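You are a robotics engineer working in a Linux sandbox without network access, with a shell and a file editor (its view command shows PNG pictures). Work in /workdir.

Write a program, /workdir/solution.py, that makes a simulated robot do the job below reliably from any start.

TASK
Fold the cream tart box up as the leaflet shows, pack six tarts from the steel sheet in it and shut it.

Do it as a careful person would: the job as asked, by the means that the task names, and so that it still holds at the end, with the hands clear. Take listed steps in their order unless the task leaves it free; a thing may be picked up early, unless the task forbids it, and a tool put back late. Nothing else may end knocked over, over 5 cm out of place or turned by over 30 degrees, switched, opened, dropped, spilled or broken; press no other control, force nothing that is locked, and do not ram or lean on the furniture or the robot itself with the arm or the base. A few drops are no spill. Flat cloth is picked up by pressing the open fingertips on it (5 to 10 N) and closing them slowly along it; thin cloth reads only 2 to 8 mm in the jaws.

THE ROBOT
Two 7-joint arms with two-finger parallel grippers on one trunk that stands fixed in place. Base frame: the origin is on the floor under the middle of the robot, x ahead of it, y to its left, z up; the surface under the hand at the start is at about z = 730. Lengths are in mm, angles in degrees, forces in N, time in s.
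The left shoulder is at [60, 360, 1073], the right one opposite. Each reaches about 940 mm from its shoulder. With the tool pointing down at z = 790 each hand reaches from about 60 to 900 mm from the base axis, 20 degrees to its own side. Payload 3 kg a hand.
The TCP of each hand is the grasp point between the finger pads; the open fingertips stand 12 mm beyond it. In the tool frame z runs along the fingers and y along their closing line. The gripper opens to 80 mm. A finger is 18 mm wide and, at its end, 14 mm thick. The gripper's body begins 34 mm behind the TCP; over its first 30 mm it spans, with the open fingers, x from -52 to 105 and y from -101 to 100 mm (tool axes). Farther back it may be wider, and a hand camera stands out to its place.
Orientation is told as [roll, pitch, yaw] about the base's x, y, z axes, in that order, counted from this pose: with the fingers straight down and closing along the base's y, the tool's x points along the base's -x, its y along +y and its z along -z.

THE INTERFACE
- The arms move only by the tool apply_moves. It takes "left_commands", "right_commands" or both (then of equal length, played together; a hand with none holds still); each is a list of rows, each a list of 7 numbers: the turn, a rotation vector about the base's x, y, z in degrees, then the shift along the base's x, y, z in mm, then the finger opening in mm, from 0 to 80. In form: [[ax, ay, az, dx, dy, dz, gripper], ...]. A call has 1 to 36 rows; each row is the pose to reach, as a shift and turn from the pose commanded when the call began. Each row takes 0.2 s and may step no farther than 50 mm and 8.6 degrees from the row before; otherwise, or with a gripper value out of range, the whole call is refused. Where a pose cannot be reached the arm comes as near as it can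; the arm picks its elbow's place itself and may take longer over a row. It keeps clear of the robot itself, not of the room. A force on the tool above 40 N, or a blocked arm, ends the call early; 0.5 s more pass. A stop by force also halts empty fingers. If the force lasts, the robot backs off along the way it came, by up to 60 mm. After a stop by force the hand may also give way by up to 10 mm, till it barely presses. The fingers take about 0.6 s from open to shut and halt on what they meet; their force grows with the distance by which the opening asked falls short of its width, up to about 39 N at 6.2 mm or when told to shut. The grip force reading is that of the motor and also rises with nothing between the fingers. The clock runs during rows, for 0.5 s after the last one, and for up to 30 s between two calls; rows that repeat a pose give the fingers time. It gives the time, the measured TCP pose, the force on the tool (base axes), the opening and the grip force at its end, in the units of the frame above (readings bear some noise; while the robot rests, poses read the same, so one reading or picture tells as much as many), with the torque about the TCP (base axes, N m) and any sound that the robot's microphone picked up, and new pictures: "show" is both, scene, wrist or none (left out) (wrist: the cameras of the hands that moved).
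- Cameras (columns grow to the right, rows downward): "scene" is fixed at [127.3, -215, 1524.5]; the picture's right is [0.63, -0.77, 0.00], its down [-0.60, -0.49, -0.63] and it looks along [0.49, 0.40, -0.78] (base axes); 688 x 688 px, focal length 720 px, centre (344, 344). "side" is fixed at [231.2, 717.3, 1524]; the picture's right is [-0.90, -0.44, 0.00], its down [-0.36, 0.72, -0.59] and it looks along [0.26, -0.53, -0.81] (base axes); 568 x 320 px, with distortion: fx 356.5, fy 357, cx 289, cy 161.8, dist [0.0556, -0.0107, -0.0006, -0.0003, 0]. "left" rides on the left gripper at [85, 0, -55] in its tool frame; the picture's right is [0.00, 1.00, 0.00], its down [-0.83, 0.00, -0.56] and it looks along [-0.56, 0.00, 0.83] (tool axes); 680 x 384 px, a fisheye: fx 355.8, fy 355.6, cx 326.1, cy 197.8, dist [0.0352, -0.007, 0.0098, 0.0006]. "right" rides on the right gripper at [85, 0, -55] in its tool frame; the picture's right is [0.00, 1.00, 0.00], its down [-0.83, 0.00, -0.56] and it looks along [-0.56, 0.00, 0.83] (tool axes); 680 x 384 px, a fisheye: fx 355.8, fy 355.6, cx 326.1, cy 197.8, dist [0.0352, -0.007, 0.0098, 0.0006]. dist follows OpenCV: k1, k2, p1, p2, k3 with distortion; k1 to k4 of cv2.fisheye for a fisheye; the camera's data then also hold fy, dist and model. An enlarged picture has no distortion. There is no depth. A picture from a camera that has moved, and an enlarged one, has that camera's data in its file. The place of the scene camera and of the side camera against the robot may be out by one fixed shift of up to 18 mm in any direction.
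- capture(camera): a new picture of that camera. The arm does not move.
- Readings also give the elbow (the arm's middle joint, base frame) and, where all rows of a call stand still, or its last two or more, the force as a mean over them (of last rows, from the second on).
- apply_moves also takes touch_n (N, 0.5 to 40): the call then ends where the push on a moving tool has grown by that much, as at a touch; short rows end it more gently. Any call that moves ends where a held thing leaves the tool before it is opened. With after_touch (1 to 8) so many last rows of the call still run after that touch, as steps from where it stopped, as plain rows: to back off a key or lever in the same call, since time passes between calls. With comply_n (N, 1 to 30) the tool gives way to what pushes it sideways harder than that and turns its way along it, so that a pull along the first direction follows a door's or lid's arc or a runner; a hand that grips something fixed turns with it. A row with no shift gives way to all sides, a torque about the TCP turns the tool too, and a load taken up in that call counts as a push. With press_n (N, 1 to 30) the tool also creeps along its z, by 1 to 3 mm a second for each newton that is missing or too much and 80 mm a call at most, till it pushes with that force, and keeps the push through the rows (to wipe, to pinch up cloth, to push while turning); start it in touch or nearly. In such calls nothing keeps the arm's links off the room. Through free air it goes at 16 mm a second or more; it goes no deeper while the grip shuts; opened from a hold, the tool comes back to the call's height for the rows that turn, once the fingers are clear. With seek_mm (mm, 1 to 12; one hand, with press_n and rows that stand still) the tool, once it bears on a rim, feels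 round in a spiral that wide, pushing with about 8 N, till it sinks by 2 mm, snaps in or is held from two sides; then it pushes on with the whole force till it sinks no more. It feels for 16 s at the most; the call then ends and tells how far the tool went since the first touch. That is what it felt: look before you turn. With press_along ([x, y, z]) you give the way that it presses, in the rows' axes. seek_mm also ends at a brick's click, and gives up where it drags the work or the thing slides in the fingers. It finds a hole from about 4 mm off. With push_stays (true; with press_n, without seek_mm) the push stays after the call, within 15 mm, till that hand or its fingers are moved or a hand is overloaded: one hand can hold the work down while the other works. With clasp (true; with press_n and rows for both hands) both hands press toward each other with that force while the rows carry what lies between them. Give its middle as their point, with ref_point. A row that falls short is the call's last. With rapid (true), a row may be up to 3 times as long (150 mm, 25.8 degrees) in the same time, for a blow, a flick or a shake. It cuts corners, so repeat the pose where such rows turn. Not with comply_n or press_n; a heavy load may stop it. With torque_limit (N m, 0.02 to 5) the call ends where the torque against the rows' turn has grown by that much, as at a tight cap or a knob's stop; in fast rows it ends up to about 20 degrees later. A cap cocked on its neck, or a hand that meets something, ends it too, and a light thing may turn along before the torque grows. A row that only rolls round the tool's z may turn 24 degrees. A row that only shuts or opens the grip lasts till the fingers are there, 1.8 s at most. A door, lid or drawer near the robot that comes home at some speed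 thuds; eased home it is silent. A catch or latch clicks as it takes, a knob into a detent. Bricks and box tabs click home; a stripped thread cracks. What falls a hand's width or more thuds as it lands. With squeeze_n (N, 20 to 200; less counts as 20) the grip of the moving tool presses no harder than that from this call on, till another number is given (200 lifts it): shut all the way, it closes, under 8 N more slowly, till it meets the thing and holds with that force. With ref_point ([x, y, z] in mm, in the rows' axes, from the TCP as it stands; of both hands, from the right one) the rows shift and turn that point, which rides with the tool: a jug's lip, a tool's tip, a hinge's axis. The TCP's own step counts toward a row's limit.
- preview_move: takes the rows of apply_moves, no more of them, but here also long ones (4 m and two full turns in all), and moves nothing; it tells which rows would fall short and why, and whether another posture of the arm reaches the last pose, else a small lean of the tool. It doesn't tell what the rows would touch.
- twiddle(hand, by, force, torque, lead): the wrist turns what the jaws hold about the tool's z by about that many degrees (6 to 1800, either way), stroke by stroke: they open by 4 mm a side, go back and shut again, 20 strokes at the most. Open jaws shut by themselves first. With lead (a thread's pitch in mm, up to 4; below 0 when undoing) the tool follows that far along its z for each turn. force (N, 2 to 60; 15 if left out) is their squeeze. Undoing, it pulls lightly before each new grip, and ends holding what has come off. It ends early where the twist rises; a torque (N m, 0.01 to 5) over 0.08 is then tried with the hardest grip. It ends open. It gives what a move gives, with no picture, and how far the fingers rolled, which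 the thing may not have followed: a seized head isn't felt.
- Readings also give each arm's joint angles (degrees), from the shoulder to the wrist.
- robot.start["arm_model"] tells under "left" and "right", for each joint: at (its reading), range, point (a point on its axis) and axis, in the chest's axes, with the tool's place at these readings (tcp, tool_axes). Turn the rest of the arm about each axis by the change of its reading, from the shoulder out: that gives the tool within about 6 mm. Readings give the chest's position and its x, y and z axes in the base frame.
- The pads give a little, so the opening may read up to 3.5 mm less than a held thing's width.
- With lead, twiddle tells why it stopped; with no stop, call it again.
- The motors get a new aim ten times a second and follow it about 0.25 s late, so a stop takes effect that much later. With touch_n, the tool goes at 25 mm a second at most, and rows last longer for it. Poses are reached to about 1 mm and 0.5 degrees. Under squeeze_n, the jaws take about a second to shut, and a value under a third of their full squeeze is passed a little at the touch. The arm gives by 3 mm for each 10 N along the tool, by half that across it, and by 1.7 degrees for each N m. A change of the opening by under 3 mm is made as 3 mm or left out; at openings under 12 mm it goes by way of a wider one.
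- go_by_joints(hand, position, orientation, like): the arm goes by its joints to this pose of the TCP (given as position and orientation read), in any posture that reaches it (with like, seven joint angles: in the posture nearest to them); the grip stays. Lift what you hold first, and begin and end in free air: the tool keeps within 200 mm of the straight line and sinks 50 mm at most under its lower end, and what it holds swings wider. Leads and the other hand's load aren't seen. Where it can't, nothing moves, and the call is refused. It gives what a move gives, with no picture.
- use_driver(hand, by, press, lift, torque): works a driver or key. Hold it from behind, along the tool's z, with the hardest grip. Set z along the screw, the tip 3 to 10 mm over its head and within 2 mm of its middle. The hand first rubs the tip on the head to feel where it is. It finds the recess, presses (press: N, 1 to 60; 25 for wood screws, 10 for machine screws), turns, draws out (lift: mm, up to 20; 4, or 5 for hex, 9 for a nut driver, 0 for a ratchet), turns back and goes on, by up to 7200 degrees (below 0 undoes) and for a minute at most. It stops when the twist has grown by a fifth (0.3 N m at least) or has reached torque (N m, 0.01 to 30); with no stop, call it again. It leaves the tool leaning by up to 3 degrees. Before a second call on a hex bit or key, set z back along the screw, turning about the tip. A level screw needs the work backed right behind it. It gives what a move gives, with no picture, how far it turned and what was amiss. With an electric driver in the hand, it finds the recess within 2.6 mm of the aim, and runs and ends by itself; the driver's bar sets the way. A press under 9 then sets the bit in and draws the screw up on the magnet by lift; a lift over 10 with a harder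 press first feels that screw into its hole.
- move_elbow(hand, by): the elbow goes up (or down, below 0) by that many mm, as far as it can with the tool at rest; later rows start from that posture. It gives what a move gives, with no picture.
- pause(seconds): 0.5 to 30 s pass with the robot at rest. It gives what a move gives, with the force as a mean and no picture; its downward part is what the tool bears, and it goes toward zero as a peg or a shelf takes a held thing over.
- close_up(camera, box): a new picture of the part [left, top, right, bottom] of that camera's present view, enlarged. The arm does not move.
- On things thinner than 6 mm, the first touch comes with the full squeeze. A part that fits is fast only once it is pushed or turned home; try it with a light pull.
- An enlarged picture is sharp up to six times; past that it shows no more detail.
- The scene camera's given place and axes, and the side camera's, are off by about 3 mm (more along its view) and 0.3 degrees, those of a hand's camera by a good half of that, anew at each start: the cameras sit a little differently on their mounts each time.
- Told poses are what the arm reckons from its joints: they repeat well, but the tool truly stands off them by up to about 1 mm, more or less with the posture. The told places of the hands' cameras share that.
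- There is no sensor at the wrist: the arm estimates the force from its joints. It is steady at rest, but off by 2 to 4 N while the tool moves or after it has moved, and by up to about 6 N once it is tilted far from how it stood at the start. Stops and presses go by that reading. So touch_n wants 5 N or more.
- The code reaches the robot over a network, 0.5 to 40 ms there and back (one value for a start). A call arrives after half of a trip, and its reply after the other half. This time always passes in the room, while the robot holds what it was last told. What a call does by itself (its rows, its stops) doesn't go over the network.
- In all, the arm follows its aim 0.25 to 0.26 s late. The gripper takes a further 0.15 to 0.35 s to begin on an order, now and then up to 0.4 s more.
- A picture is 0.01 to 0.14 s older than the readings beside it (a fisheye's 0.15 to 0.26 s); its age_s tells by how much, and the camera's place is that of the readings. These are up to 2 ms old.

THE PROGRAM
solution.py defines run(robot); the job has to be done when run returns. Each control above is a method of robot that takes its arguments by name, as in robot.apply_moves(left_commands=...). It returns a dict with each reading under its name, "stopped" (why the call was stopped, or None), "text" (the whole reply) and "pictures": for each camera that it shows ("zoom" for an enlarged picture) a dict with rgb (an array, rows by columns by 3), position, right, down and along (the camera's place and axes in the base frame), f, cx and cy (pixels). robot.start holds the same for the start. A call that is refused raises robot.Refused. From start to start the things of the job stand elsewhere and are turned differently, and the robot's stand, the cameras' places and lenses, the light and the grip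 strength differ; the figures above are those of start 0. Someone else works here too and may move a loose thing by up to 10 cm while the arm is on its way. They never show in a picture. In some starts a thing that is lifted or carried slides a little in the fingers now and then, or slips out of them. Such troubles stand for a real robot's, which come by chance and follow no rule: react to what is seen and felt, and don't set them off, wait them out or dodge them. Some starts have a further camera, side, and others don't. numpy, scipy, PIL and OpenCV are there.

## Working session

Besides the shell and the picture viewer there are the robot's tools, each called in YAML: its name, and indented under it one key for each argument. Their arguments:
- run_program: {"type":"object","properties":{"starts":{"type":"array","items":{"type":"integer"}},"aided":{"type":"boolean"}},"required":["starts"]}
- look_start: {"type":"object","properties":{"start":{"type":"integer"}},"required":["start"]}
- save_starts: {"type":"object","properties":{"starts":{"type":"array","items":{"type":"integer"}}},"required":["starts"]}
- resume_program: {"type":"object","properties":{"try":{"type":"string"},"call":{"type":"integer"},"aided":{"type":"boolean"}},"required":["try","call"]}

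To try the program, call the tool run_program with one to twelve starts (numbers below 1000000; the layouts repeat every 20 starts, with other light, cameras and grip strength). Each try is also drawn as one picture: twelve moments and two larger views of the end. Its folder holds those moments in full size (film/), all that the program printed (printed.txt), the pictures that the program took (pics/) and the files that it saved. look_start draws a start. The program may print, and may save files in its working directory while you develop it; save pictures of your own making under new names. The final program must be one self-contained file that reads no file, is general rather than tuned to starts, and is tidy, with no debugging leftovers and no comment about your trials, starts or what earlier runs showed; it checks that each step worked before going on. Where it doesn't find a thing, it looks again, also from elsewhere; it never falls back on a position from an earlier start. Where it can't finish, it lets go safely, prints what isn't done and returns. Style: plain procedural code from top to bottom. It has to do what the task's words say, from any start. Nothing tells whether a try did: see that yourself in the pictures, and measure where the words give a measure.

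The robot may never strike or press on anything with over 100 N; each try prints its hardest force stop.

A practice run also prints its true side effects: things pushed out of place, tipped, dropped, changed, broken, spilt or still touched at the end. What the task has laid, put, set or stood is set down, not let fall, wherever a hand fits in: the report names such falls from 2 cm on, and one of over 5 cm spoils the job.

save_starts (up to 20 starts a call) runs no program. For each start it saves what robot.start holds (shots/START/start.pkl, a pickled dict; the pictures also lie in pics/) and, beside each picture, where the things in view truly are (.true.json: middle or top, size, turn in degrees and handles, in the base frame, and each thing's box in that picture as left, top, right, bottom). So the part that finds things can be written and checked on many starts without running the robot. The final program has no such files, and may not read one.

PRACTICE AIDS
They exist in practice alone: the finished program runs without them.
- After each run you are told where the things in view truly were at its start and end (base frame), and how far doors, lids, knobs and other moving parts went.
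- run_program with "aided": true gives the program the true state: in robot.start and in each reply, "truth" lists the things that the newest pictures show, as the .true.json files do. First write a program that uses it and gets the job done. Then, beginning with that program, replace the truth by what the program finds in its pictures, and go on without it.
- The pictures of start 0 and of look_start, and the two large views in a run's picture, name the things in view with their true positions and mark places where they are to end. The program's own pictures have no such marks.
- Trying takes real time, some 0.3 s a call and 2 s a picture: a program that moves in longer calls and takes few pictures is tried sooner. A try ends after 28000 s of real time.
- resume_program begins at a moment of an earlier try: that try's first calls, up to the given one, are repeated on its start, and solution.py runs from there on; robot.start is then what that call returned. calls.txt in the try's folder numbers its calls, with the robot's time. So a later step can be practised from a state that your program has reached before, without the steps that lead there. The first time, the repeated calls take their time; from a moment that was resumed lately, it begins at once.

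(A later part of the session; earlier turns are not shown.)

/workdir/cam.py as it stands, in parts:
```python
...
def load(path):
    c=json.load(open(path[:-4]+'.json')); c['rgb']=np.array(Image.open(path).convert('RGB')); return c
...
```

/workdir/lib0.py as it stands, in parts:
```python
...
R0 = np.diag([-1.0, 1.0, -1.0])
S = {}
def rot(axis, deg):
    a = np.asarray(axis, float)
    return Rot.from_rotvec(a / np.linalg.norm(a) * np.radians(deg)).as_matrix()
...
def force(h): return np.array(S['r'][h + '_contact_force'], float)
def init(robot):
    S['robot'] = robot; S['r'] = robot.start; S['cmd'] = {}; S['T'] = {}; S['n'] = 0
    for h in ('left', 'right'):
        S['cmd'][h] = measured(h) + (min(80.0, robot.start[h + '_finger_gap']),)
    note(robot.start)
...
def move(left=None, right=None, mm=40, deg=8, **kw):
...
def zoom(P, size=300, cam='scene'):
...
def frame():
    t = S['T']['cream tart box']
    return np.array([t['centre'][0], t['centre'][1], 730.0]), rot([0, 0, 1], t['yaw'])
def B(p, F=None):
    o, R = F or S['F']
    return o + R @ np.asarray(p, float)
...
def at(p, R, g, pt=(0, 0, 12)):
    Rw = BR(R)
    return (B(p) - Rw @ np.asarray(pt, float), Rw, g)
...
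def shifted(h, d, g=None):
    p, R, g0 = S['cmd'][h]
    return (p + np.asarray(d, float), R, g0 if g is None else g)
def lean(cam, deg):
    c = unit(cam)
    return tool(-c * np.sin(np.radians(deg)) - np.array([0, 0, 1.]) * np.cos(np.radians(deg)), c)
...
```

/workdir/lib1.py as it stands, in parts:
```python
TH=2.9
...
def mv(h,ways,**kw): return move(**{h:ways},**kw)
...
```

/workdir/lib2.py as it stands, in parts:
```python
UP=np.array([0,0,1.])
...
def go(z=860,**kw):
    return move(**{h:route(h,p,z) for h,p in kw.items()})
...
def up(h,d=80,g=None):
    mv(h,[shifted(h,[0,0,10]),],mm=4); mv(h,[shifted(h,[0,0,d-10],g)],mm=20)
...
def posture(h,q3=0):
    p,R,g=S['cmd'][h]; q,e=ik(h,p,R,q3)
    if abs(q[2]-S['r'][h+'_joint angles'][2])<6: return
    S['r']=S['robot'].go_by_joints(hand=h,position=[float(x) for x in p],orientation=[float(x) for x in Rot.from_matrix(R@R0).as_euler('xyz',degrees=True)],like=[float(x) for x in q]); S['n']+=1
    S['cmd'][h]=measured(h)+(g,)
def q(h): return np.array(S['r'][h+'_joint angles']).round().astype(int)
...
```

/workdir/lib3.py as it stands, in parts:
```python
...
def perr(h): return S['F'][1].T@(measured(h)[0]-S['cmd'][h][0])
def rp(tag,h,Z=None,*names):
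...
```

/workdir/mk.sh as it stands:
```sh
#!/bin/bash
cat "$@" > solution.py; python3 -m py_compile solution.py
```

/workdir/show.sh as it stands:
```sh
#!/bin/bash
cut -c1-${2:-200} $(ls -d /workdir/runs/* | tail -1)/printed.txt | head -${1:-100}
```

```bash
cd /workdir; python3 - <<'E'
import json,glob
for s in range(20):
    T={}
    for f in glob.glob(f'shots/{s}/pics/*.true.json'):
        d=json.load(open(f))
        for t in (d if isinstance(d,list) else d.get('things',[])): T.setdefault(t['name'],t)
    g=lambda n:(([int(x) for x in (T[n].get('centre') or T[n].get('top'))][:2],int(T[n].get('yaw',0))) if n in T else None)
    print(s,g('cream tart box'),'sheet',g('steel sheet'),'leaf',[g(n) for n in T if 'leaf' in n or 'instr' in n],[n for n in T if 'box' not in n and n not in('tart','steel sheet','basket') and 'leaf' not in n])
E
```

```text
0 ([540, 284], -22) sheet ([554, -16], -86) leaf [] []
1 ([488, 308], 43) sheet None leaf [([765, 374], -91)] []
2 ([468, 257], -9) sheet None leaf [] []
3 ([471, 222], -12) sheet ([398, -71], 93) leaf [([774, 266], -81)] []
4 ([412, 183], 9) sheet ([545, -149], 77) leaf [([738, 290], -89)] []
5 ([411, 174], -2) sheet ([475, -119], 81) leaf [([703, 292], -96)] []
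6 ([495, 252], 2) sheet ([574, -66], 82) leaf [([848, 227], -92)] []
7 ([440, 117], 17) sheet ([445, -155], -78) leaf [] []
8 ([452, 268], 6) sheet ([443, -71], -96) leaf [] []
9 ([487, 224], 27) sheet None leaf [([766, 275], -95)] []
10 ([468, 238], 32) sheet ([468, -64], 108) leaf [] []
11 ([600, 180], 7) sheet ([561, -102], -88) leaf [] []
12 ([513, 264], -26) sheet None leaf [] []
13 ([538, 154], 34) sheet None leaf [([817, 35], -89)] []
14 ([545, 260], -30) sheet ([636, -47], -106) leaf [] []
15 ([402, 233], -4) sheet None leaf [([726, 234], -95)] []
16 ([480, 106], 11) sheet None leaf [] []
17 ([511, 65], 25) sheet None leaf [] []
18 ([543, 277], 11) sheet ([609, -75], -14) leaf [] []
19 ([542, 249], 26) sheet None leaf [] []
```

View /workdir/pics/tops.png

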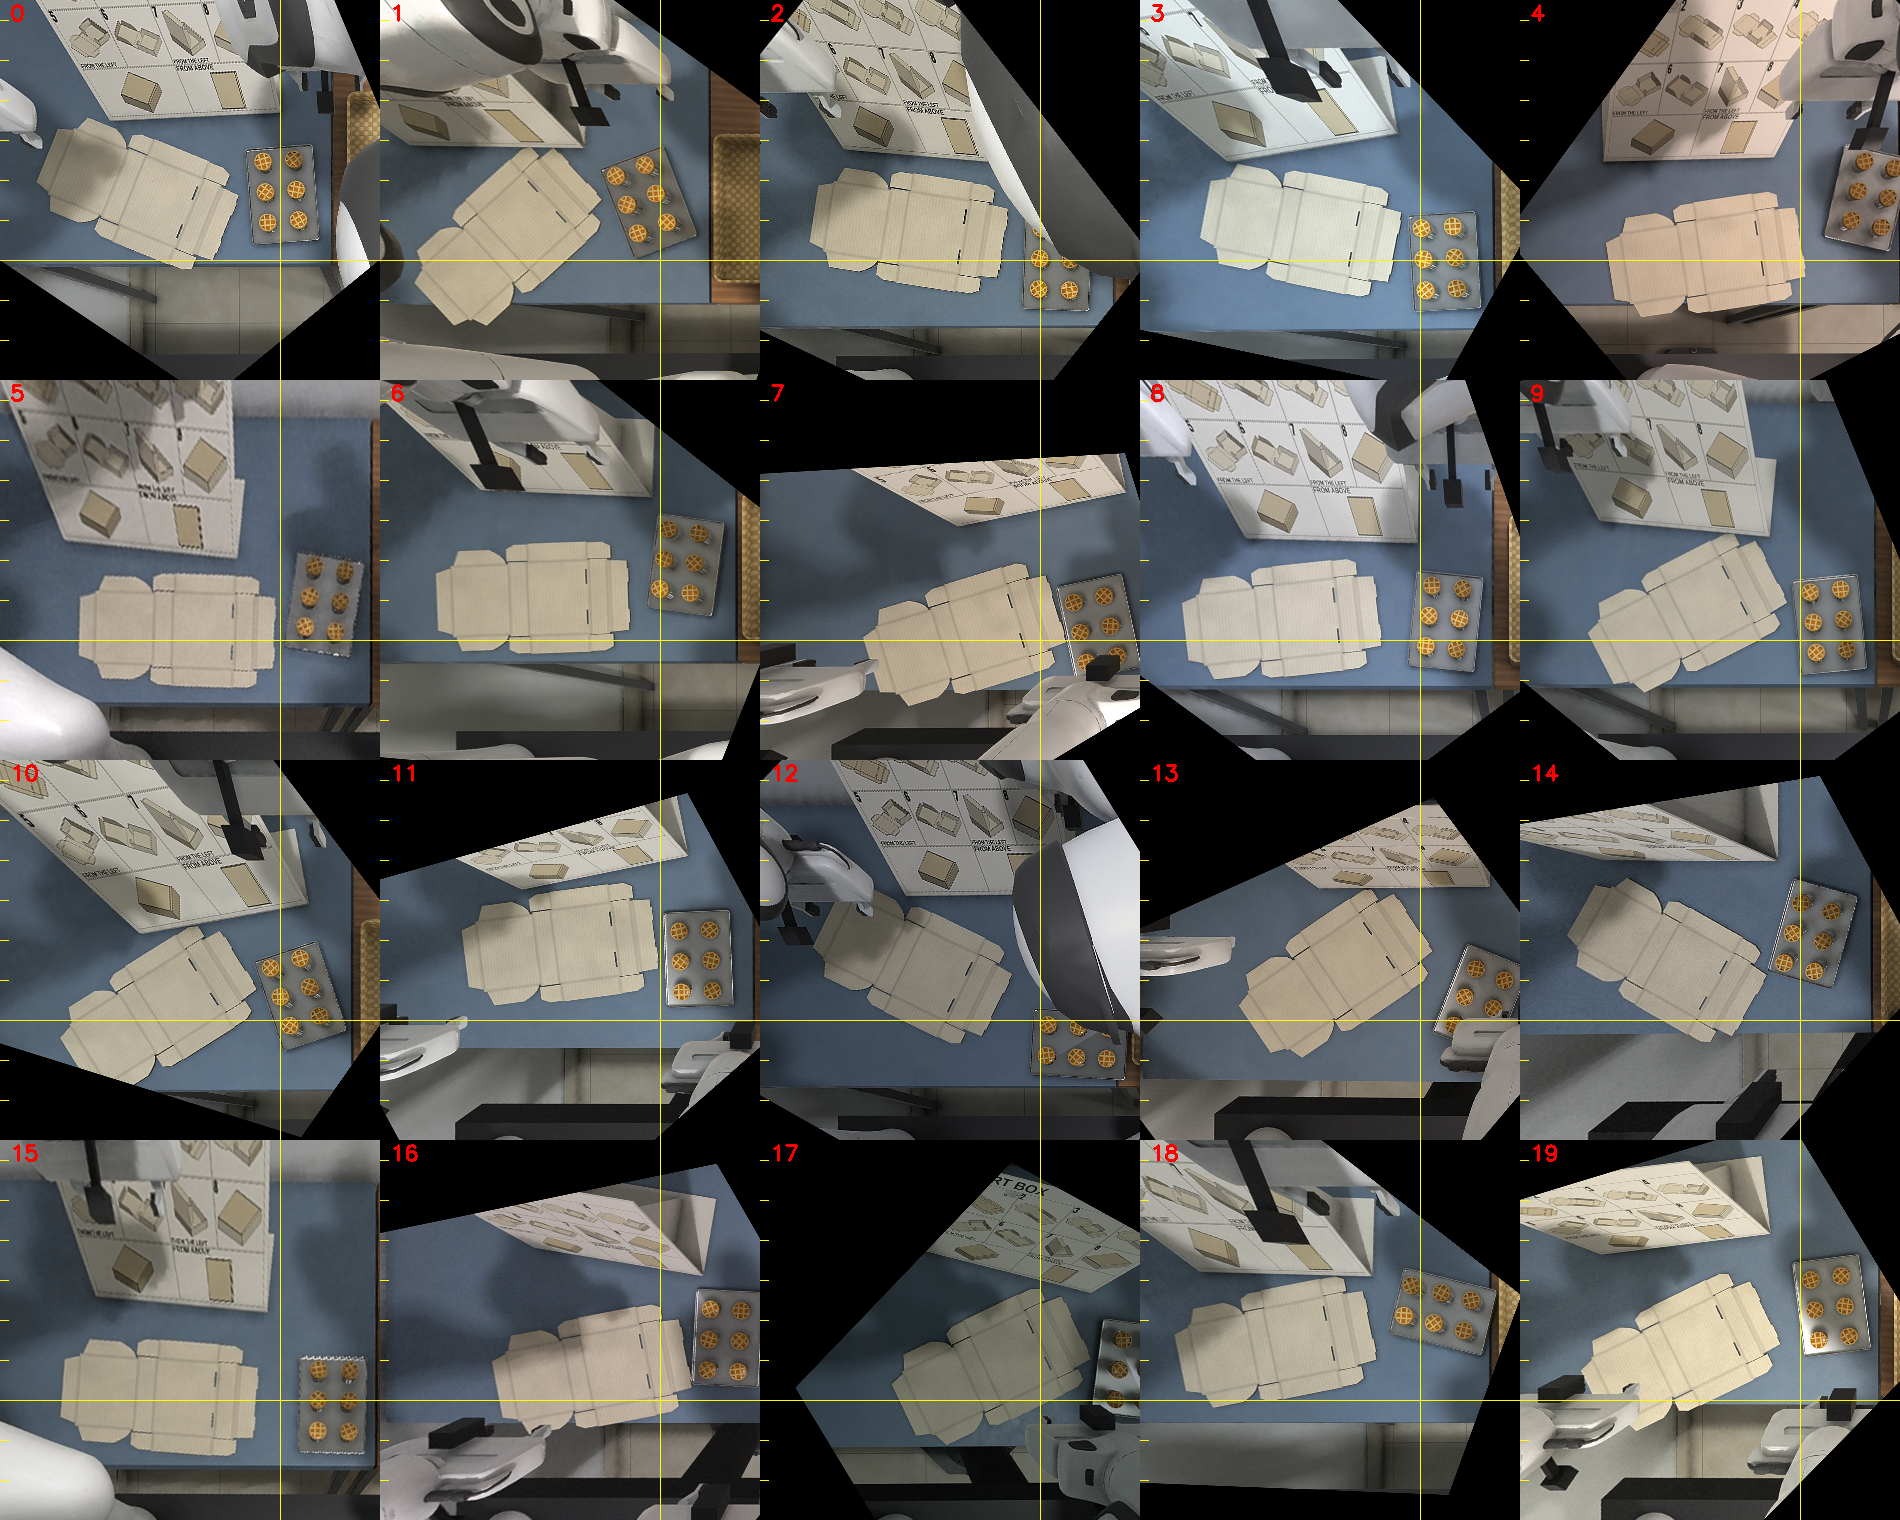

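```bash
cd /workdir; for r in 034 035 036; do echo == $r; cut -c1-190 runs/${r}_start6/printed.txt | head -16; done; grep -A12 "^def ratchet" runs/035_start6/solution.py | head -14; cat kin.py
```

```text
== 034
drag [5] tip [ -0.5 236.7   3.4] F [-5.4  1.7 12.4] T [0.1 0.4 1. ] gap 0.0/16.7 
drag [5] tip [   1.5 -123.9    3.3] F [ 4.1 -0.   9.9] T [-1.4 -0.5 -1.7] gap 0.0/16.3 
frame [455. 236. 730.] -26.0
pin [13] tip [-45.1  -0.    3.3] F [-6.4 -1.1 23.7] T [-0.3  1.8  1.1] gap 79.8/0.1 
down [15] tip [150.5 -10.2   0.4] F [0.2 1.  1.6] T [-0.9 -2.5 -1.1] gap 59.8/0.0 
push [16] tip [145.3 -10.8   0.5] F [12.7  1.6  1.3] T [ 0.1 -1.4  1.8] gap 59.5/0.1  | box=[455, 236, 731] y-26 t0 
th10 [18] tip [144.3 -10.7   7. ] F [11.8  0.7 -2.6] T [-0.4 -1.3  1.1] gap 59.8/0.0  | box=[455, 236, 731] y-26 t0 Rside=8 
th20 [20] tip [142.9 -11.2  13.6] F [12.7  0.3 -2.2] T [ 0.  -2.1  0.5] gap 59.8/0.1  | box=[455, 236, 731] y-26 t0 Rside=15 
th30 [22] tip [134.2  -9.6  20.1] F [-0.5  1.1 -1.1] T [-1.2 -1.  -0.9] gap 59.8/0.1  | box=[455, 236, 731] y-26 t0 Rside=3 
th45 [24] tip [128.1 -10.   27.8] F [-0.2  1.3 -0.5] T [-0.4  0.2 -1.3] gap 59.8/0.1  | box=[455, 236, 731] y-26 t0 Rside=3 
rel [26] tip [149.1  -9.9  19. ] F [-2.7  1.8 -1.8] T [-1.8 -3.  -0.4] gap 59.8/0.0  | box=[455, 236, 731] y-26 t0 Rside=3 
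th60 [29] tip [123.6 -10.4  31.6] F [-0.1  0.2 -0.1] T [-0.3 -1.2 -0.5] gap 59.8/0.0  | box=[455, 236, 731] y-26 t0 Rside=3 
th90 [31] tip [101.8 -10.4  38.3] F [ 1.5  1.  -1.4] T [-0.8 -0.2 -1.4] gap 59.8/0.0  | box=[455, 236, 731] y-26 t0 Rside=3 
th120 [33] tip [ 83.7 -10.2  32. ] F [ 1.1  1.  -1.5] T [-0.9  1.  -0.1] gap 59.8/0.1  | box=[455, 236, 731] y-26 t0 Rside=3 
th150 [35] tip [69.3 -9.9 19. ] F [-0.3 -0.3 -0.4] T [ 1.7 -2.8 -1.6] gap 59.8/0.1  | box=[455, 236, 731] y-26 t0 Rside=3 
th165 [37] tip [65.6 -9.7 11.1] F [ 0.4 -0.8 -0.3] T [ 2.2  0.4 -1.7] gap 59.8/0.1  | box=[455, 236, 731] y-26 t0 Rside=3 
== 035
drag [5] tip [ -0.2 236.6   3.6] F [-5.3  2.4 12.8] T [0.1 0.4 0.4] gap 0.0/16.6 
drag [5] tip [   2.  -123.9    3.4] F [4.6 0.8 9. ] T [-1.5 -0.4 -1.4] gap 0.0/17.0 
frame [455. 237. 730.] -26.0
ratchet1 [15] tip [150.1 -10.3   8.9] F [-0.6  1.5 -0.8] T [-1.  -1.6 -1.3] gap 59.8/0.1  | box=[455, 237, 731] y-26 t0 
 push [17] tip [144.6 -10.5   0.6] F [12.1  2.3 -1.1] T [ 0.3 -1.5 -1. ] gap 59.8/0.0  | box=[455, 237, 731] y-26 t0 
 th20 [19] tip [143.  -11.5  12.8] F [11.9  0.2 -3.2] T [ 1.1 -2.2 -0.9] gap 59.8/0.1  | box=[454, 237, 731] y-26 t0 Rside=14 
 th38 [21] tip [134.2 -10.7  23.7] F [-0.1  0.2 -1.1] T [-0.1  0.5 -1. ] gap 59.8/0.1  | box=[454, 237, 731] y-26 t0 Rside=2 
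 th57 [23] tip [125.6 -10.4  33. ] F [ 1.4  1.2 -2.1] T [-0.8 -0.  -1.3] gap 59.8/0.1  | box=[454, 237, 731] y-26 t0 Rside=2 
 free [25] tip [151.2 -11.   82.1] F [-0.2  1.7 -1.2] T [-0.9 -0.5 -0.2] gap 59.8/0.1  | box=[455, 237, 731] y-26 t0 Rside=2 
compass [35] tip [ 96.9 -18.8   4.5] F [-1.9 -2.5  7.5] T [-1.3  0.9 -0.8] gap 79.8/0.1  | box=[455, 237, 731] y-26 t0 Rside=2 
 g70 [37] tip [ 89.3 -18.8  17.7] F [2.4 1.5 5.9] T [-2.   1.5 -0.7] gap 68.9/0.0  | box=[455, 238, 731] y-26 t0 Rside=2 
 g56 [39] tip [ 81.7 -18.8  19.9] F [3.4 0.3 8.1] T [ 0.2  2.5 -0.3] gap 54.2/0.0  | box=[456, 237, 731] y-26 t0 Rside=2 
 g34 [41] tip [ 71.3 -18.9  15.3] F [3.  0.5 5.5] T [-1.1  0.1 -0.8] gap 32.2/0.1  | box=[455, 238, 731] y-26 t0 Rside=2 
 g16 [43] tip [ 63.5 -18.8  11.2] F [2.4 1.2 9.8] T [-0.6  0.6  0. ] gap 13.6/0.0  | box=[456, 238, 731] y-26 t0 Rside=2 
 free [47] tip [ 84.5 -19.3  92.2] F [ 0.3  0.8 -0.8] T [-1.4 -1.6 -1.5] gap 63.7/0.0  | box=[453, 239, 731] y-27 t0 Rside=2 
edge [53] tip [-107.5  -53.4   -5.6] F [ 1.2 -2.  10.6] T [ 0.3 -4.2 -0.8] gap 44.4/6.1  | box=[455, 239, 732] y-26 t0 
== 036
drag [5] tip [ -0.2 236.6   3.6] F [-5.3  2.4 12.8] T [0.1 0.4 0.4] gap 0.0/16.6 
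drag [5] tip [   2.  -123.9    3.4] F [4.6 0.8 9. ] T [-1.5 -0.4 -1.4] gap 0.0/17.0 
frame [455. 237. 730.] -26.0
ratchet1[15] F[12.5 1.3 -4. ] dp[ 7.5 -1.7 0. ] do[ 0.2 -0.8 -0.1] g59.8/0.0 |[-1 0] t0 Rside=13 
 rel[17] F[ 0.3 1.7 -1.8] dp[-0.3 -0.3 0.6] do[ 0.2 -0.2 0. ] g59.8/0.0 |[-1 0] t0 
 push[19] F[13.5 2.8 -1.1] dp[ 7.3 -0.9 1.2] do[ 0.2 -0.7 -0.2] g60.2/0.6 |[-1 0] t0 
 th16[21] F[14.1 1.5 -3.6] dp[ 6.8 -1.5 0.2] do[ 0.2 -0.8 -0.3] g60.2/0.1 |[-1 0] t0 Rside=13 
 th29[23] F[10.1 0. -1.8] dp[ 5.7 -1.4 0.2] do[ 0.2 -0.6 -0.3] g60.2/0.2 |[-1 0] t0 Rside=23 
 th43[25] F[ 9.4 0.9 -0.6] dp[ 4.4 -1.4 0.9] do[ 0.3 -0.6 -0.3] g59.8/0.4 |[-1 0] t0 Rside=35 
 th57[27] F[ 8.7 -0.2 1.4] dp[ 4.2 -1.2 2.2] do[ 0.4 -0.5 -0.2] g59.8/0.1 |[-1 0] t0 Rside=50 
 free[29] F[-0.5 -0.4 -1.2] dp[-0.1 -0.4 0.4] do[ 0.3 -0.3 0. ] g59.8/0.0 |[-1 0] t0 Rside=21 
compass[39] F[ 1.1 -0.9 6.5] dp[-0.1 0.9 5.2] do[0.2 0.5 0. ] g79.8/0.1 |[0 0] t0 Rside=21 
 g69[41] F[2.9 0.4 9.4] dp[1.8 1. 5.9] do[ 0.3 0.6 -0.2] g72.1/6.5 |[0 1] t0 Rside=42 
 g62[43] F[ 3.3 -0.3 7.3] dp[0.6 1.4 5.3] do[0.5 0.5 0. ] g63.0/1.6 |[-6 1] t0 Rside=55 
 g49[45] F[ 2.2 0.4 10.3] dp[0.6 1.1 5.2] do[0.1 0.1 0.3] g46.9/0.0 |[-18  2] t0 Rside=25 
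 g30[47] F[ 4.8 -1.1 10.2] dp[0.9 1.2 5.7] do[ 0.5 -0.  0.3] g31.5/0.0 |[-19  3] t0 Rside=25 
def ratchet(W,C,u,cam,L,g,top,name,first=13,push=7,off=0):
    f=arcpose(C,u,cam,g); Z=np.array(C)+np.array(u)*L/2; step=np.degrees(1.8/L)
    mv(W,[f(0,L+5,0,5)],mm=15)
    w=[f(0,L+5,0,-0.7),f(0,L-push,0,-0.7)]+[f(t,L-push) for t in np.arange(step,first+.1,step)]
    mv(W,w+[f(first,L-push,0,0,push+5)],mm=2.2); rep('ratchet1',W,Z)
    w=[f(0,L+5,0,3),f(0,L+5,0,-0.7),f(0,L-push,0,-0.7)]
    mv(W,w,mm=2.2); rep(' push',W,Z)
    for ts in np.array_split(np.arange(step,top+.1,step),3):
        mv(W,[f(t,L-push*np.interp(t,[20,45],[1,.3]),0,-np.interp(t,[20,45],[0,4])) for t in ts],mm=3); rep(' th%d'%ts[-1],W,Z)
    mv(W,[f(top*.7,L-2,0,-4),f(top*.4,L,0,-4),f(top*.4,L+10,0,-4),f(top*.4,L+10,0,60)],mm=8); rep(' free',W,Z)
def cgeom(L,a,th,h=12,pmax=25):
    t=np.radians(th); n=np.array([np.sin(t),-np.cos(t)]); piv=np.array([-a-14,1.45])
    d=L*np.array([np.cos(t),np.sin(t)])+1.45*n-piv; D=np.hypot(*d); b=np.arctan2(d[1],d[0])
import numpy as np, pickle
from scipy.spatial.transform import Rotation as Rot
np.set_printoptions(precision=1, suppress=True, linewidth=200)
AM=pickle.load(open('/workdir/shots/6/start.pkl','rb'))['arm_model']
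def fk(h,q):
    m=AM[h]; P=np.array(m['point']+[m['tcp']],float); A=np.array(m['axis'],float); T=np.array(m['tool_axes'],float).T
    for i in range(7):
        R=Rot.from_rotvec(A[i]/np.linalg.norm(A[i])*np.radians(q[i]-m['at'][i])).as_matrix()
        P[i+1:]=(P[i+1:]-P[i])@R.T+P[i]; A[i+1:]=A[i+1:]@R.T; T=R@T
    return P+[0,0,1073],A,T
def segd(a,b,c,d):
    t=np.linspace(0,1,41)[:,None]; X=a+(b-a)*t; Y=c+(d-c)*t
    D=np.linalg.norm(X[:,None]-Y[None],axis=2); i,j=np.unravel_index(D.argmin(),D.shape); return round(D.min()),i/40,j/40
def segs(h,q):
    P,A,T=fk(h,q); z=T[:,2]; tcp=P[7]; fl=tcp-z*103; w=P[4]; j7=fl-z*107
    return dict(upper=(P[1],P[3]),fore=(P[3],w),wrist=(w,j7),hand=(j7,tcp))
if __name__=='__main__':
    ql=[-8.1,38.2,17.6,114.9,-22.3,30.1,-154.6]; qr=[39.6,32.4,14.0,105.0,-10.8,44.0,59.2]
    print(fk('left',ql)[0]); print(fk('right',qr)[0])
    L=segs('left',ql);R=segs('right',qr)
    for a in L:
        for b in R: print(a,b,segd(*L[a],*R[b]))
```

```bash
cd /workdir; cat > lib4.py <<'E'
X=np.array([1.,0,0]); Y=np.array([0,1.,0])
OUT={'left':X,'right':-X}
OTHER={'left':'right','right':'left'}
def psi(F=None):
    R=(F or S['F'])[1]; return np.degrees(np.arctan2(R[1,0],R[0,0]))
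def mkF(x,y,a): return (np.array([x,y,730.]),rot(UP,a))
def truthF():
    zoom(B([0,0,0]),420); S['F']=frame(); print('frame',S['F'][0][:2],psi().round(1))
def slide(goal,press=4.5,G={'left':(118,100),'right':(-40,-158)},cams={'left':X,'right':-Y}):
    P=lambda z:{h:at([*G[h],z],lean(cams[h],0),0) for h in G}
    go(**P(60)); move(**{h:[p] for h,p in P(TH+4).items()},mm=15); move(**{h:[p] for h,p in P(TH-press).items()},mm=1.8)
    W={h:[] for h in G}
    for o1,y1 in goal:
        o0=S['F'][0]; y0=psi(); o1=np.array([*o1,730.])
        n=int(max(np.linalg.norm(o1-o0)/14,abs(y1-y0)/4.5))+1
        for i in range(1,n+1):
            S['F']=(o0+(o1-o0)*i/n,rot(UP,y0+(y1-y0)*i/n))
            for h,p in P(TH-press).items(): W[h].append(p)
    move(**W); rp('slide','left'); rp('slide','right')
    move(**{h:[shifted(h,[0,0,8]),shifted(h,[0,0,16]),shifted(h,[0,0,50]),shifted(h,[0,0,90])] for h in G})
    truthF()
def press_pin(h,xy,cam,press=9.5,g=80):
    R=lean(cam,0); mv(h,[at([*xy,TH+3],R,g)],mm=15); mv(h,[at([*xy,TH-press],R,g)],mm=2.1)
def fold(W,C,u,L,pinxy,top,g=60,push=9,dbg=True):
    P=OTHER[W]; u=np.array(u,float); C=np.array(C,float); Z=C+u*L/2
    def f(pu,z,ln): return at(C+u*pu+UP*z,lean(u,ln),g,(-9,0,12))
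    def arc(th,r,ln):
        t=np.radians(th); return f(r*np.cos(t)+1.45*np.sin(t),1.45+r*np.sin(t)-1.45*np.cos(t),ln)
    move(**{P:[at([*pinxy,75],lean(-u,0),80)],W:[f(L+6,75,0)]})
    press_pin(P,pinxy,-u); rp('pin',P)
    mv(W,[f(L+6,5,0)],mm=15); mv(W,[f(L+6,-.7,0),f(L-push,-.7,0)],mm=2.2); rp('push',W,Z if dbg else None)
    r=L-push
    mv(W,[f(r,.9,4),f(r,2.1,8),f(r,3.5,12),f(r,5.2,15),f(r,7.2,15),f(r,9.2,15)]); rp(' lift',W,Z if dbg else None)
    t0=np.degrees(np.arcsin(9.2/r))
    mv(W,[arc(t,r,15) for t in np.arange(t0+4,40,4)]); rp(' 40',W,Z if dbg else None)
    mv(W,[arc(t,r,15) for t in np.arange(45,121,7.5)]); rp(' 120',W,Z if dbg else None)
    mv(W,[arc(t,r,min(15,178-t)) for t in np.linspace(127,top,9)]); rp(' top',W,Z if dbg else None)
    mv(W,[arc(t,r,15) for t in np.linspace(top-10,70,8)]+[f(r*.34+8,45,8),f(r*.34+12,75,0)])
    up(P,80); rp(' free',W,Z)
E
cat > e18.py <<'E'
def run(robot):
    init(robot); S['F']=frame()
    move(right=[(np.array([480,-150,900.]),R0,80)])
    slide([((495,285),10),((495,270),72)])
    go(left=at([200,20,130],lean(X,0),60),right=at([-200,-20,130],lean(-X,0),80))
    posture('left');posture('right'); print(q('left'),q('right'))
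    fold('left',[91.5,15,0],X,45,(-62,-5),168); truthF()
    fold('right',[-91.5,-15,0],-X,45,(62,5),168); truthF()
E
./mk.sh lib0.py lib1.py lib2.py lib3.py lib4.py e18.py
```

```text
(no output)
```

run_program:
  starts: [6]
  aided: true

```text
start 6: the program ran to its end; ended at 62 s after 48 calls; force stops 2, the hardest at 43 N; side effects: tart box left side is still touched; picture: runs/037_start6/film.png
truly, at the start (base frame, mm): cream tart box middle [495.0, 252.0, 731.0], turned 2.0 degrees; tart middle [569.0, -103.0, 744.0], turned -48.0 degrees; cream tart box inside top [495.0, 253.0, 733.0], turned 2.0 degrees; tart middle [506.0, -19.0, 744.0], turned 27.0 degrees; tart middle [579.0, -29.0, 744.0], turned -23.0 degrees; tart middle [651.0, -39.0, 744.0], turned -73.0 degrees; tart middle [496.0, -93.0, 744.0], turned 2.0 degrees; tart middle [641.0, -113.0, 744.0], turned -98.0 degrees; steel sheet middle [574.0, -66.0, 734.0], turned 82.0 degrees; cream tart box right back ear middle [605.0, 354.0, 731.0], turned to 0.0 degrees (shut 90.0, open 0.0); cream tart box back wall middle [491.0, 351.0, 731.0], turned to -0.0 degrees (shut 90.0, open 0.0); cream tart box right lid wing middle [592.0, 451.0, 731.0], turned to 0.0 degrees (shut 90.0, open 0.0); basket middle [555.0, -325.0, 748.0], turned -90.0 degrees; cream tart box right side middle [609.0, 256.0, 731.0], turned to 0.0 degrees (shut 90.0, open 0.0); cream tart box lid middle [488.0, 445.0, 731.0], turned to 0.0 degrees (shut 90.0, open 0.0); leaflet middle [848.0, 227.0, 863.0], turned -92.0 degrees
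truly, at the end (base frame, mm): cream tart box middle [487.0, 278.0, 731.0], turned 7.0 degrees; tart middle [569.0, -103.0, 744.0], turned -48.0 degrees; cream tart box inside top [487.0, 280.0, 733.0], turned 7.0 degrees; tart middle [506.0, -19.0, 744.0], turned 27.0 degrees; tart middle [579.0, -29.0, 744.0], turned -23.0 degrees; tart middle [651.0, -39.0, 744.0], turned -73.0 degrees; tart middle [496.0, -93.0, 744.0], turned 2.0 degrees; tart middle [641.0, -113.0, 744.0], turned -98.0 degrees; cream tart box left side middle [396.0, 267.0, 754.0], turned to 88.8 degrees (shut 90.0, open 0.0); cream tart box right side middle [595.0, 291.0, 747.0], turned to 41.4 degrees (shut 90.0, open 0.0); cream tart box left front ear middle [408.0, 166.0, 754.0], turned to 0.0 degrees (shut 90.0, open 0.0); cream tart box left back ear middle [384.0, 365.0, 754.0], turned to 0.1 degrees (shut 90.0, open 0.0); cream tart box right back ear middle [583.0, 389.0, 746.0], turned to 0.0 degrees (shut 90.0, open 0.0); cream tart box back wall middle [475.0, 377.0, 731.0], turned to 0.1 degrees (shut 90.0, open 0.0); cream tart box right front ear middle [607.0, 190.0, 746.0], turned to 0.0 degrees (shut 90.0, open 0.0); cream tart box front wall middle [499.0, 180.0, 732.0], turned to 0.0 degrees (shut 90.0, open 0.0)
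truly, parts that move: cream tart box right back ear turns from 90 (shut) to 0 (open) degrees: 0 at the start, 0 to 0 on the way, 0 at the end; cream tart box back wall turns from 90 (shut) to 0 (open) degrees: -0 at the start, -0 to 0.1 on the way, 0.1 at the end; cream tart box right lid wing turns from 90 (shut) to 0 (open) degrees: 0 at the start, 0 to 0 on the way, 0 at the end; cream tart box right side turns from 90 (shut) to 0 (open) degrees: 0 at the start, 0 to 98.6 on the way, 41.4 at the end; cream tart box lid turns from 90 (shut) to 0 (open) degrees: 0 at the start, 0 to 0 on the way, 0 at the end; cream tart box inner wall turns from 90 (shut) to 0 (open) degrees: 0 at the start, 0 to 0 on the way, 0 at the end; cream tart box wall top turns from 90 (shut) to 0 (open) degrees: -0 at the start, -0 to -0 on the way, -0 at the end; cream tart box front wall turns from 90 (shut) to 0 (open) degrees: -0 at the start, -0 to -0 on the way, 0 at the end
adings
frame [500. 276.] 7.0
[   2   30    2  107   -2   43 -168] [ 66  30   1 107   0  43  61]
pin[13] F[-1.6 -2. 13.6] dp[-5.  0.9 9.8] do[-0. -0.4 -0.3] g80.1/0.0
push[15] F[14.3 1.3 -0.8] dp[4.3 1.5 2.9] do[-0.2 -0.9 0.3] g60.5/0.1 |[-4 2] t0 Rside=1 
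 lift[17] F[10.  0.8 -2.2] dp[3.4 1. 1.2] do[-0.1 -0.7 0.3] g60.2/0.1 |[-5 3] t0 Rside=10 
 40[19] F[11.3 1.5 1.2] dp[4.1 0.9 3.4] do[-0.2 -0.8 0.4] g60.2/0.0 |[-5 3] t0 Rside=30 
RESYNC left [ 4.1  1.2 13.6] None []
 120[21] F[ 0.1 2.7 26.8] dp[0. 0. 0.] do[0. 0. 0.] g60.2/0.0 |[-5 3] t0 Rside=98 
RESYNC left [22.6  4.  34. ] stopped in row 2 (left hand): the force on the tool passed its limit at 43 N (the readings are from after the stop); the commanded pose is now the measured one []
 top[23] F[-0.2 0.7 -0.4] dp[0. 0. 0.] do[0. 0. 0.] g60.2/0.1 STOP stopped in row 2 (left hand): the force on the tool passed its limit at 43 N (the readings |[-19  4] t0 Rside=50 
RESYNC right [-7.9  2.4  9.2] None []
RESYNC right [  0.   -0.2 -48.2] None ['right hand out of reach, approached as far as the arm can: row 2 (row 2: the arm would meet the other arm; short by 13.0 mm and 0.0 degrees)']
 free[27] F[-0.4 -0.1 0. ] dp[ 0.1 -0.8 0.4] do[-0.2 -0.2 0.2] g60.2/0.0 |[-19  4] t0 Rside=41 
frame [481. 278.] 7.0
pin[32] F[-8.5 2.3 23.1] dp[ 0.1 -0.4 10.1] do[-0. -0.4 -0.1] g80.1/0.1
push[34] F[-14.3 -2.4  7.3] dp[-5.1 -0.1 1. ] do[-0.  0.6 -0. ] g59.8/0.1 |[4 0] t0 Rside=41 
 lift[36] F[-9.2 1.3 -1.3] dp[-3.1 -0.5 -2.1] do[-0.2 0.5 0.1] g60.2/0.3 |[ 5 -1] t0 Lside=7 Rside=41 
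 40[38] F[-14.8 -1.  -0.7] dp[-5.1 0.2 -0.6] do[-0.2 0.5 0.1] g60.2/0.0 |[ 6 -1] t0 Lside=26 Rside=41 
RESYNC right [-11.5  -1.1  13.2] None ['right hand out of reach, approached as far as the arm can: row 9 (row 9: the arm would meet the other arm; short by 4.0 mm and 0.0 degrees)']
 120[40] F[-5.4 -4.5 17.9] dp[0. 0. 0.] do[0. 0. 0.] g60.2/0.0 |[ 6 -1] t0 Lside=88 Rside=41 
RESYNC right [-30.3  -3.3  35.2] None ['right hand out of reach, approached as far as the arm can: row 1 (row 1: the arm would meet the other arm; short by 22.0 mm and 0.0 degrees)']
 top[42] F[-5.1 -4.2 17.9] dp[0. 0. 0.] do[0. 0. 0.] g60.2/0.0 |[ 6 -1] t0 Lside=88 Rside=41 
RESYNC right [ 26.5   3.7 -31.2] None ['right hand out of reach, approached as far as the arm can: row 1 (row 1: the arm would meet the other arm; short by 20.0 mm and 0.0 degrees)']
 free[46] F[-4. -3.8 17.2] dp[0.4 0.2 0. ] do[ 0. -0.1 -0.1] g60.2/0.1 |[ 6 -1] t0 Lside=88 Rside=41 
frame [487. 278.] 7.0
```

```bash
cd /workdir; ./show.sh 6 260
```

```text
RESYNC left [162.3 -20.6   5.5] stopped in row 4 (left hand): the force on the tool passed its limit at 40 N (the readings are from after the stop); the commanded pose is now the measured one []
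RESYNC right [-153.8  -65.8    5. ] stopped in row 4 (left hand): the force on the tool passed its limit at 40 N (the readings are from after the stop); the commanded pose is now the measured one []
slide[5] F[0.5 0.3 0.2] dp[0. 0. 0.] do[0. 0. 0.] g5.2/0.1 STOP stopped in row 4 (left hand): the force on the tool passed its limit at 40 N (the readings
slide[5] F[ 2.4 -0.9 -0.5] dp[0. 0. 0.] do[0. 0. 0.] g0.0/17.1 STOP stopped in row 4 (left hand): the force on the tool passed its limit at 40 N (the readings
frame [500. 276.] 7.0
[   2   30    2  107   -2   43 -168] [ 66  30   1 107   0  43  61]
```

View /workdir/runs/037_start6/film.png

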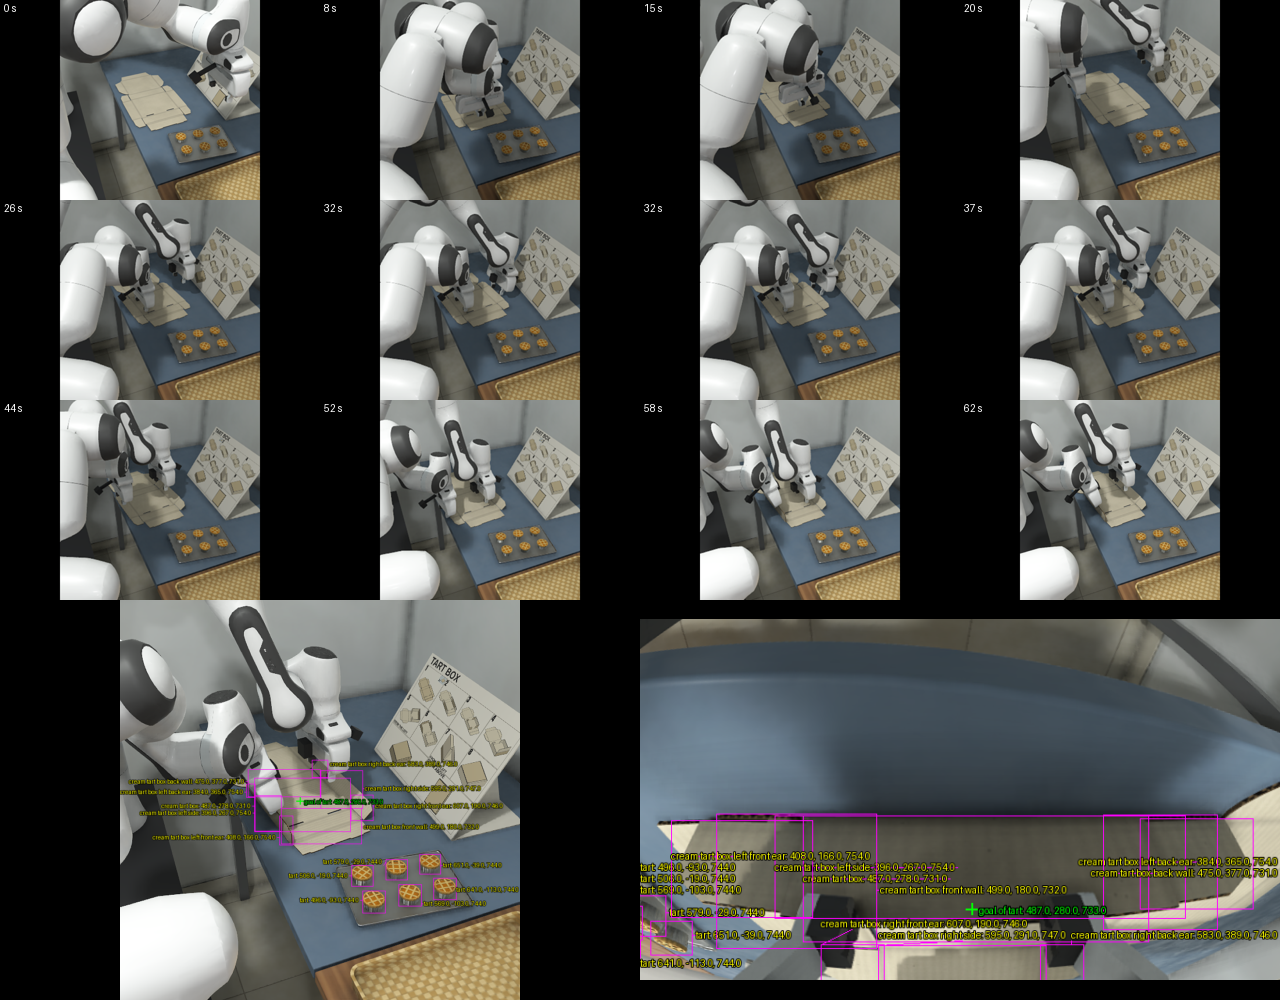

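```bash
cd /workdir; head -8 runs/037_start6/calls.txt | cut -c1-600; ls runs/037_start6/film
```

```text
1 1.6 s apply_moves
2 8.1 s apply_moves
3 10.1 s apply_moves
4 11.7 s apply_moves
5 13.0 s apply_moves
6 15.1 s apply_moves
7 15.1 s close_up
8 18.4 s apply_moves
00_0s.png
01_8s.png
02_15s.png
03_20s.png
04_26s.png
05_32s.png
06_32s.png
07_37s.png
08_44s.png
09_52s.png
10_58s.png
11_62s.png
```

```bash
cd /workdir; cat > e19.py <<'E'
def slide(goal,press,G,cams,g=0,mm=14,dg=4.5,chunk=4):
    P=lambda z:{h:at([*G[h],z],lean(cams[h],0),g) for h in G}
    go(**P(60)); move(**{h:[p] for h,p in P(TH+4).items()},mm=15); move(**{h:[p] for h,p in P(TH-press).items()},mm=1.8)
    print('down',force('left'),force('right'))
    W={h:[] for h in G}
    for o1,y1 in goal:
        o0=S['F'][0]; y0=psi(); o1=np.array([*o1,730.])
        n=int(max(np.linalg.norm(o1-o0)/mm,abs(y1-y0)/dg))+1
        for i in range(1,n+1):
            S['F']=(o0+(o1-o0)*i/n,rot(UP,y0+(y1-y0)*i/n))
            for h,p in P(TH-press).items(): W[h].append(p)
    for i in range(0,len(W['left']),chunk):
        r=move(**{h:w[i:i+chunk] for h,w in W.items()}); print(' ',force('left'),perr('left'),force('right'),perr('right'),(r['stopped'] or '')[:40])
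        if r['stopped']: break
    move(**{h:[shifted(h,[0,0,8]),shifted(h,[0,0,16]),shifted(h,[0,0,50]),shifted(h,[0,0,90])] for h in G})
    truthF()
def run(robot):
    init(robot); S['F']=frame()
    move(right=[(np.array([480,-150,900.]),R0,80)])
    slide([((495,285),10),((495,285),30)],3,{'left':(118,100),'right':(-40,-158)},{'left':Y,'right':-Y},mm=7,dg=2,chunk=3)
    slide([((495,275),70)],3,{'left':(68,140),'right':(-68,-156)},{'left':X,'right':-X},mm=7,dg=2,chunk=7)
    slide([((495,275),30)],3,{'left':(68,140),'right':(-68,-156)},{'left':X,'right':-X},mm=14,dg=4,chunk=20)
    slide([((495,275),70)],2,{'left':(118,100),'right':(-118,-103)},{'left':X,'right':-X},mm=7,dg=2,chunk=30)
E
./mk.sh lib0.py lib1.py lib2.py lib3.py lib4.py e19.py
```

```text
(no output)
```

run_program:
  starts: [6]
  aided: true

```text
start 6: the program ran to its end; ended at 40 s after 27 calls; force stops 3, the hardest at 40 N; side effects: none; picture: runs/038_start6/film.png
truly, at the start (base frame, mm): cream tart box middle [495.0, 252.0, 731.0], turned 2.0 degrees; tart middle [569.0, -103.0, 744.0], turned -48.0 degrees; cream tart box inside top [495.0, 253.0, 733.0], turned 2.0 degrees; tart middle [506.0, -19.0, 744.0], turned 27.0 degrees; tart middle [579.0, -29.0, 744.0], turned -23.0 degrees; tart middle [651.0, -39.0, 744.0], turned -73.0 degrees; tart middle [496.0, -93.0, 744.0], turned 2.0 degrees; tart middle [641.0, -113.0, 744.0], turned -98.0 degrees; steel sheet middle [574.0, -66.0, 734.0], turned 82.0 degrees; cream tart box right back ear middle [605.0, 354.0, 731.0], turned to 0.0 degrees (shut 90.0, open 0.0); cream tart box back wall middle [491.0, 351.0, 731.0], turned to -0.0 degrees (shut 90.0, open 0.0); cream tart box right lid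 wing middle [592.0, 451.0, 731.0], turned to 0.0 degrees (shut 90.0, open 0.0); basket middle [555.0, -325.0, 748.0], turned -90.0 degrees; cream tart box right side middle [609.0, 256.0, 731.0], turned to 0.0 degrees (shut 90.0, open 0.0); cream tart box lid middle [488.0, 445.0, 731.0], turned to 0.0 degrees (shut 90.0, open 0.0); leaflet middle [848.0, 227.0, 863.0], turned -92.0 degrees
truly, at the end (base frame, mm): cream tart box middle [489.0, 276.0, 732.0], turned 64.0 degrees; tart middle [569.0, -103.0, 744.0], turned -48.0 degrees; cream tart box inside top [488.0, 277.0, 733.0], turned 64.0 degrees; tart middle [506.0, -19.0, 744.0], turned 27.0 degrees; tart middle [579.0, -29.0, 744.0], turned -23.0 degrees; tart middle [651.0, -39.0, 744.0], turned -73.0 degrees; tart middle [496.0, -93.0, 744.0], turned 2.0 degrees; tart middle [641.0, -113.0, 744.0], turned -98.0 degrees; cream tart box right back ear middle [450.0, 422.0, 732.0], turned to -0.0 degrees (shut 90.0, open 0.0); cream tart box left front ear middle [531.0, 129.0, 732.0], turned to 0.0 degrees (shut 90.0, open 0.0); cream tart box right lid wing middle [358.0, 455.0, 732.0], turned to 0.3 degrees (shut 90.0, open 0.0); cream tart box right side middle [539.0, 379.0, 732.0], turned to 0.0 degrees (shut 90.0, open 0.0); cream tart box wall top middle [602.0, 222.0, 732.0], turned to -0.0 degrees (shut 90.0, open 0.0); cream tart box back wall middle [400.0, 320.0, 732.0], turned to 0.0 degrees (shut 90.0, open 0.0); cream tart box front wall middle [579.0, 233.0, 732.0], turned to 0.1 degrees (shut 90.0, open 0.0); cream tart box inner wall middle [625.0, 211.0, 732.0], turned to 0.0 degrees (shut 90.0, open 0.0)
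truly, parts that move: cream tart box right back ear turns from 90 (shut) to 0 (open) degrees: 0 at the start, 0 to 0.1 on the way, -0 at the end; cream tart box back wall turns from 90 (shut) to 0 (open) degrees: -0 at the start, -0.1 to -0 on the way, 0 at the end; cream tart box right lid wing turns from 90 (shut) to 0 (open) degrees: 0 at the start, 0 to 0.3 on the way, 0.3 at the end; cream tart box right side turns from 90 (shut) to 0 (open) degrees: 0 at the start, 0 to 0 on the way, 0 at the end; cream tart box lid turns from 90 (shut) to 0 (open) degrees: 0 at the start, 0 to 0.1 on the way, 0 at the end; cream tart box inner wall turns from 90 (shut) to 0 (open) degrees: 0 at the start, 0 to 0.1 on the way, 0 at the end; cream tart box wall top turns from 90 (shut) to 0 (open) degrees: -0 at the start, -0.1 to -0 on the way, -0 at the end; cream tart box front wall turns from 90 (shut) to 0 (open) degrees: -0 at the start, -0.1 to 0.1 on the way, 0.1 at the end
down [-4.1  1.9  8.6] [-0.2 -3.   7.9]
  [ 1.3 -3.7  7.9] [-0.1 -2.   3.6] [-2.2 -1.5  6.1] [-0.3 -0.   3.5] 
RESYNC left [ 6.5 -9.5  4. ] stopped in row 3 (right hand): the force on the tool passed its limit at 40 N (the readings are from after the stop); the commanded pose is now the measured one []
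RESYNC right [-8.7 -2.8  3.5] stopped in row 3 (right hand): the force on the tool passed its limit at 40 N (the readings are from after the stop); the commanded pose is now the measured one []
  [-1.5 -0.3  1.6] [0. 0. 0.] [0.3 2.2 0.2] [0. 0. 0.] stopped in row 3 (right hand): the force
frame [496. 281.] 9.0
down [-3.9  0.4  9.5] [-2.1 -2.7  9.1]
  [2.6 0.2 7.9] [ 0.8 -1.5  3.5] [-4.8  0.7 10.7] [-0.6 -0.3  3.2] 
RESYNC left [26.9  5.1  3.9] stopped in row 4 (right hand): the force on the tool passed its limit at 40 N (the readings are from after the stop); the commanded pose is now the measured one []
RESYNC right [-26.2  -2.9   3.3] stopped in row 4 (right hand): the force on the tool passed its limit at 40 N (the readings are from after the stop); the commanded pose is now the measured one []
  [-2.2  2.6  2.8] [0. 0. 0.] [-0.3  0.6  3.5] [0. 0. 0.] stopped in row 4 (right hand): the force
frame [488. 281.] 23.0
down [-3.7  0.7 10.8] [-0.5 -1.2  6.2]
RESYNC left [8.  3.1 4.1] stopped in row 2 (right hand): the force on the tool passed its limit at 40 N (the readings are from after the stop); the commanded pose is now the measured one []
RESYNC right [-14.    3.2   3.3] stopped in row 2 (right hand): the force on the tool passed its limit at 40 N (the readings are from after the stop); the commanded pose is now the measured one []
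  [-0.2 -0.1  0.7] [0. 0. 0.] [-1.   0.4 -0.4] [0. 0. 0.] stopped in row 2 (right hand): the force
frame [487. 278.] 25.0
down [-3.1  0.3  7.7] [-0.4  1.2  3.2]
  [1.2 0.1 6.6] [ 1.7 -1.   2.5] [-1.4 -1.7  5.3] [-0.6 -0.3  2.1] 
frame [489. 276.] 64.0
```

```bash
cd /workdir; python3 - <<'E'
s=open('lib4.py').read()
i=s.index('def fold(')
s=s[:i]+'''def fold(W,C,u,L,pinxy,top,g=60,push=9,dbg=True):
    P=OTHER[W]; u=np.array(u,float); C=np.array(C,float); Z=C+u*L/2
    def f(pu,z,ln): return at(C+u*pu+UP*z,lean(u,ln),g,(-9,0,12))
    def arc(th,ln=15,s=9,r=L):
        t=np.radians(th); d=max(t,np.radians(90-ln)); s=min(s,(r*np.sin(t)-18*np.sin(np.radians(ln)))/np.sin(d))
        return f(r*np.cos(t)+1.45*np.sin(t)-s*np.cos(d),1.45+r*np.sin(t)-1.45*np.cos(t)-s*np.sin(d),ln)
    move(**{P:[at([*pinxy,75],lean(-u,0),80)],W:[f(L+6,75,0)]})
    press_pin(P,pinxy,-u); rp('pin',P)
    mv(W,[f(L+6,5,0)],mm=15); mv(W,[f(L+6,-1.5,0),f(L-push,-1.5,0)],mm=2.2); rp('push',W,Z if dbg else None)
    r=L-push
    mv(W,[f(r,0,4),f(r,1.2,8),f(r,2.6,12),f(r,4.2,15),f(r,6,15),f(r,8,15)]); rp(' lift',W,Z if dbg else None)
    mv(W,[f(r*np.cos(t),r*np.sin(t),15) for t in np.radians(np.arange(17,46,4))]); rp(' 45',W,Z if dbg else None)
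    mv(W,[f(L*np.cos(t)-3,L*np.sin(t)-9,15) for t in np.radians([35,28,21])]+[f(L+5,5.5,15)],mm=4); rp(' rel',W,Z if dbg else None)
    mv(W,[arc(t) for t in np.arange(12,61,4)]); rp(' 60',W,Z if dbg else None)
    mv(W,[arc(t) for t in np.arange(67,121,7.5)]); rp(' 120',W,Z if dbg else None)
    mv(W,[arc(t,min(15,178-t)) for t in np.linspace(127,top,9)]); rp(' top',W,Z if dbg else None)
    mv(W,[arc(t) for t in np.linspace(top-10,70,8)]+[f(22,45,8),f(26,75,0)])
    up(P,80); rp(' free',W,Z)
'''
open('lib4.py','w').write(s)
E
cat > e18.py <<'E'
def run(robot):
    init(robot); S['F']=frame()
    go(left=at([200,20,130],lean(X,0),60),right=at([-200,-20,130],lean(-X,0),80))
    posture('left');posture('right'); print(q('left'),q('right'))
    fold('left',[91.5,15,0],X,45,(-62,-5),168); truthF()
    fold('right',[-91.5,-15,0],-X,45,(62,5),168); truthF()
E
./mk.sh lib0.py lib1.py lib2.py lib3.py lib4.py e18.py
```

```text
(no output)
```

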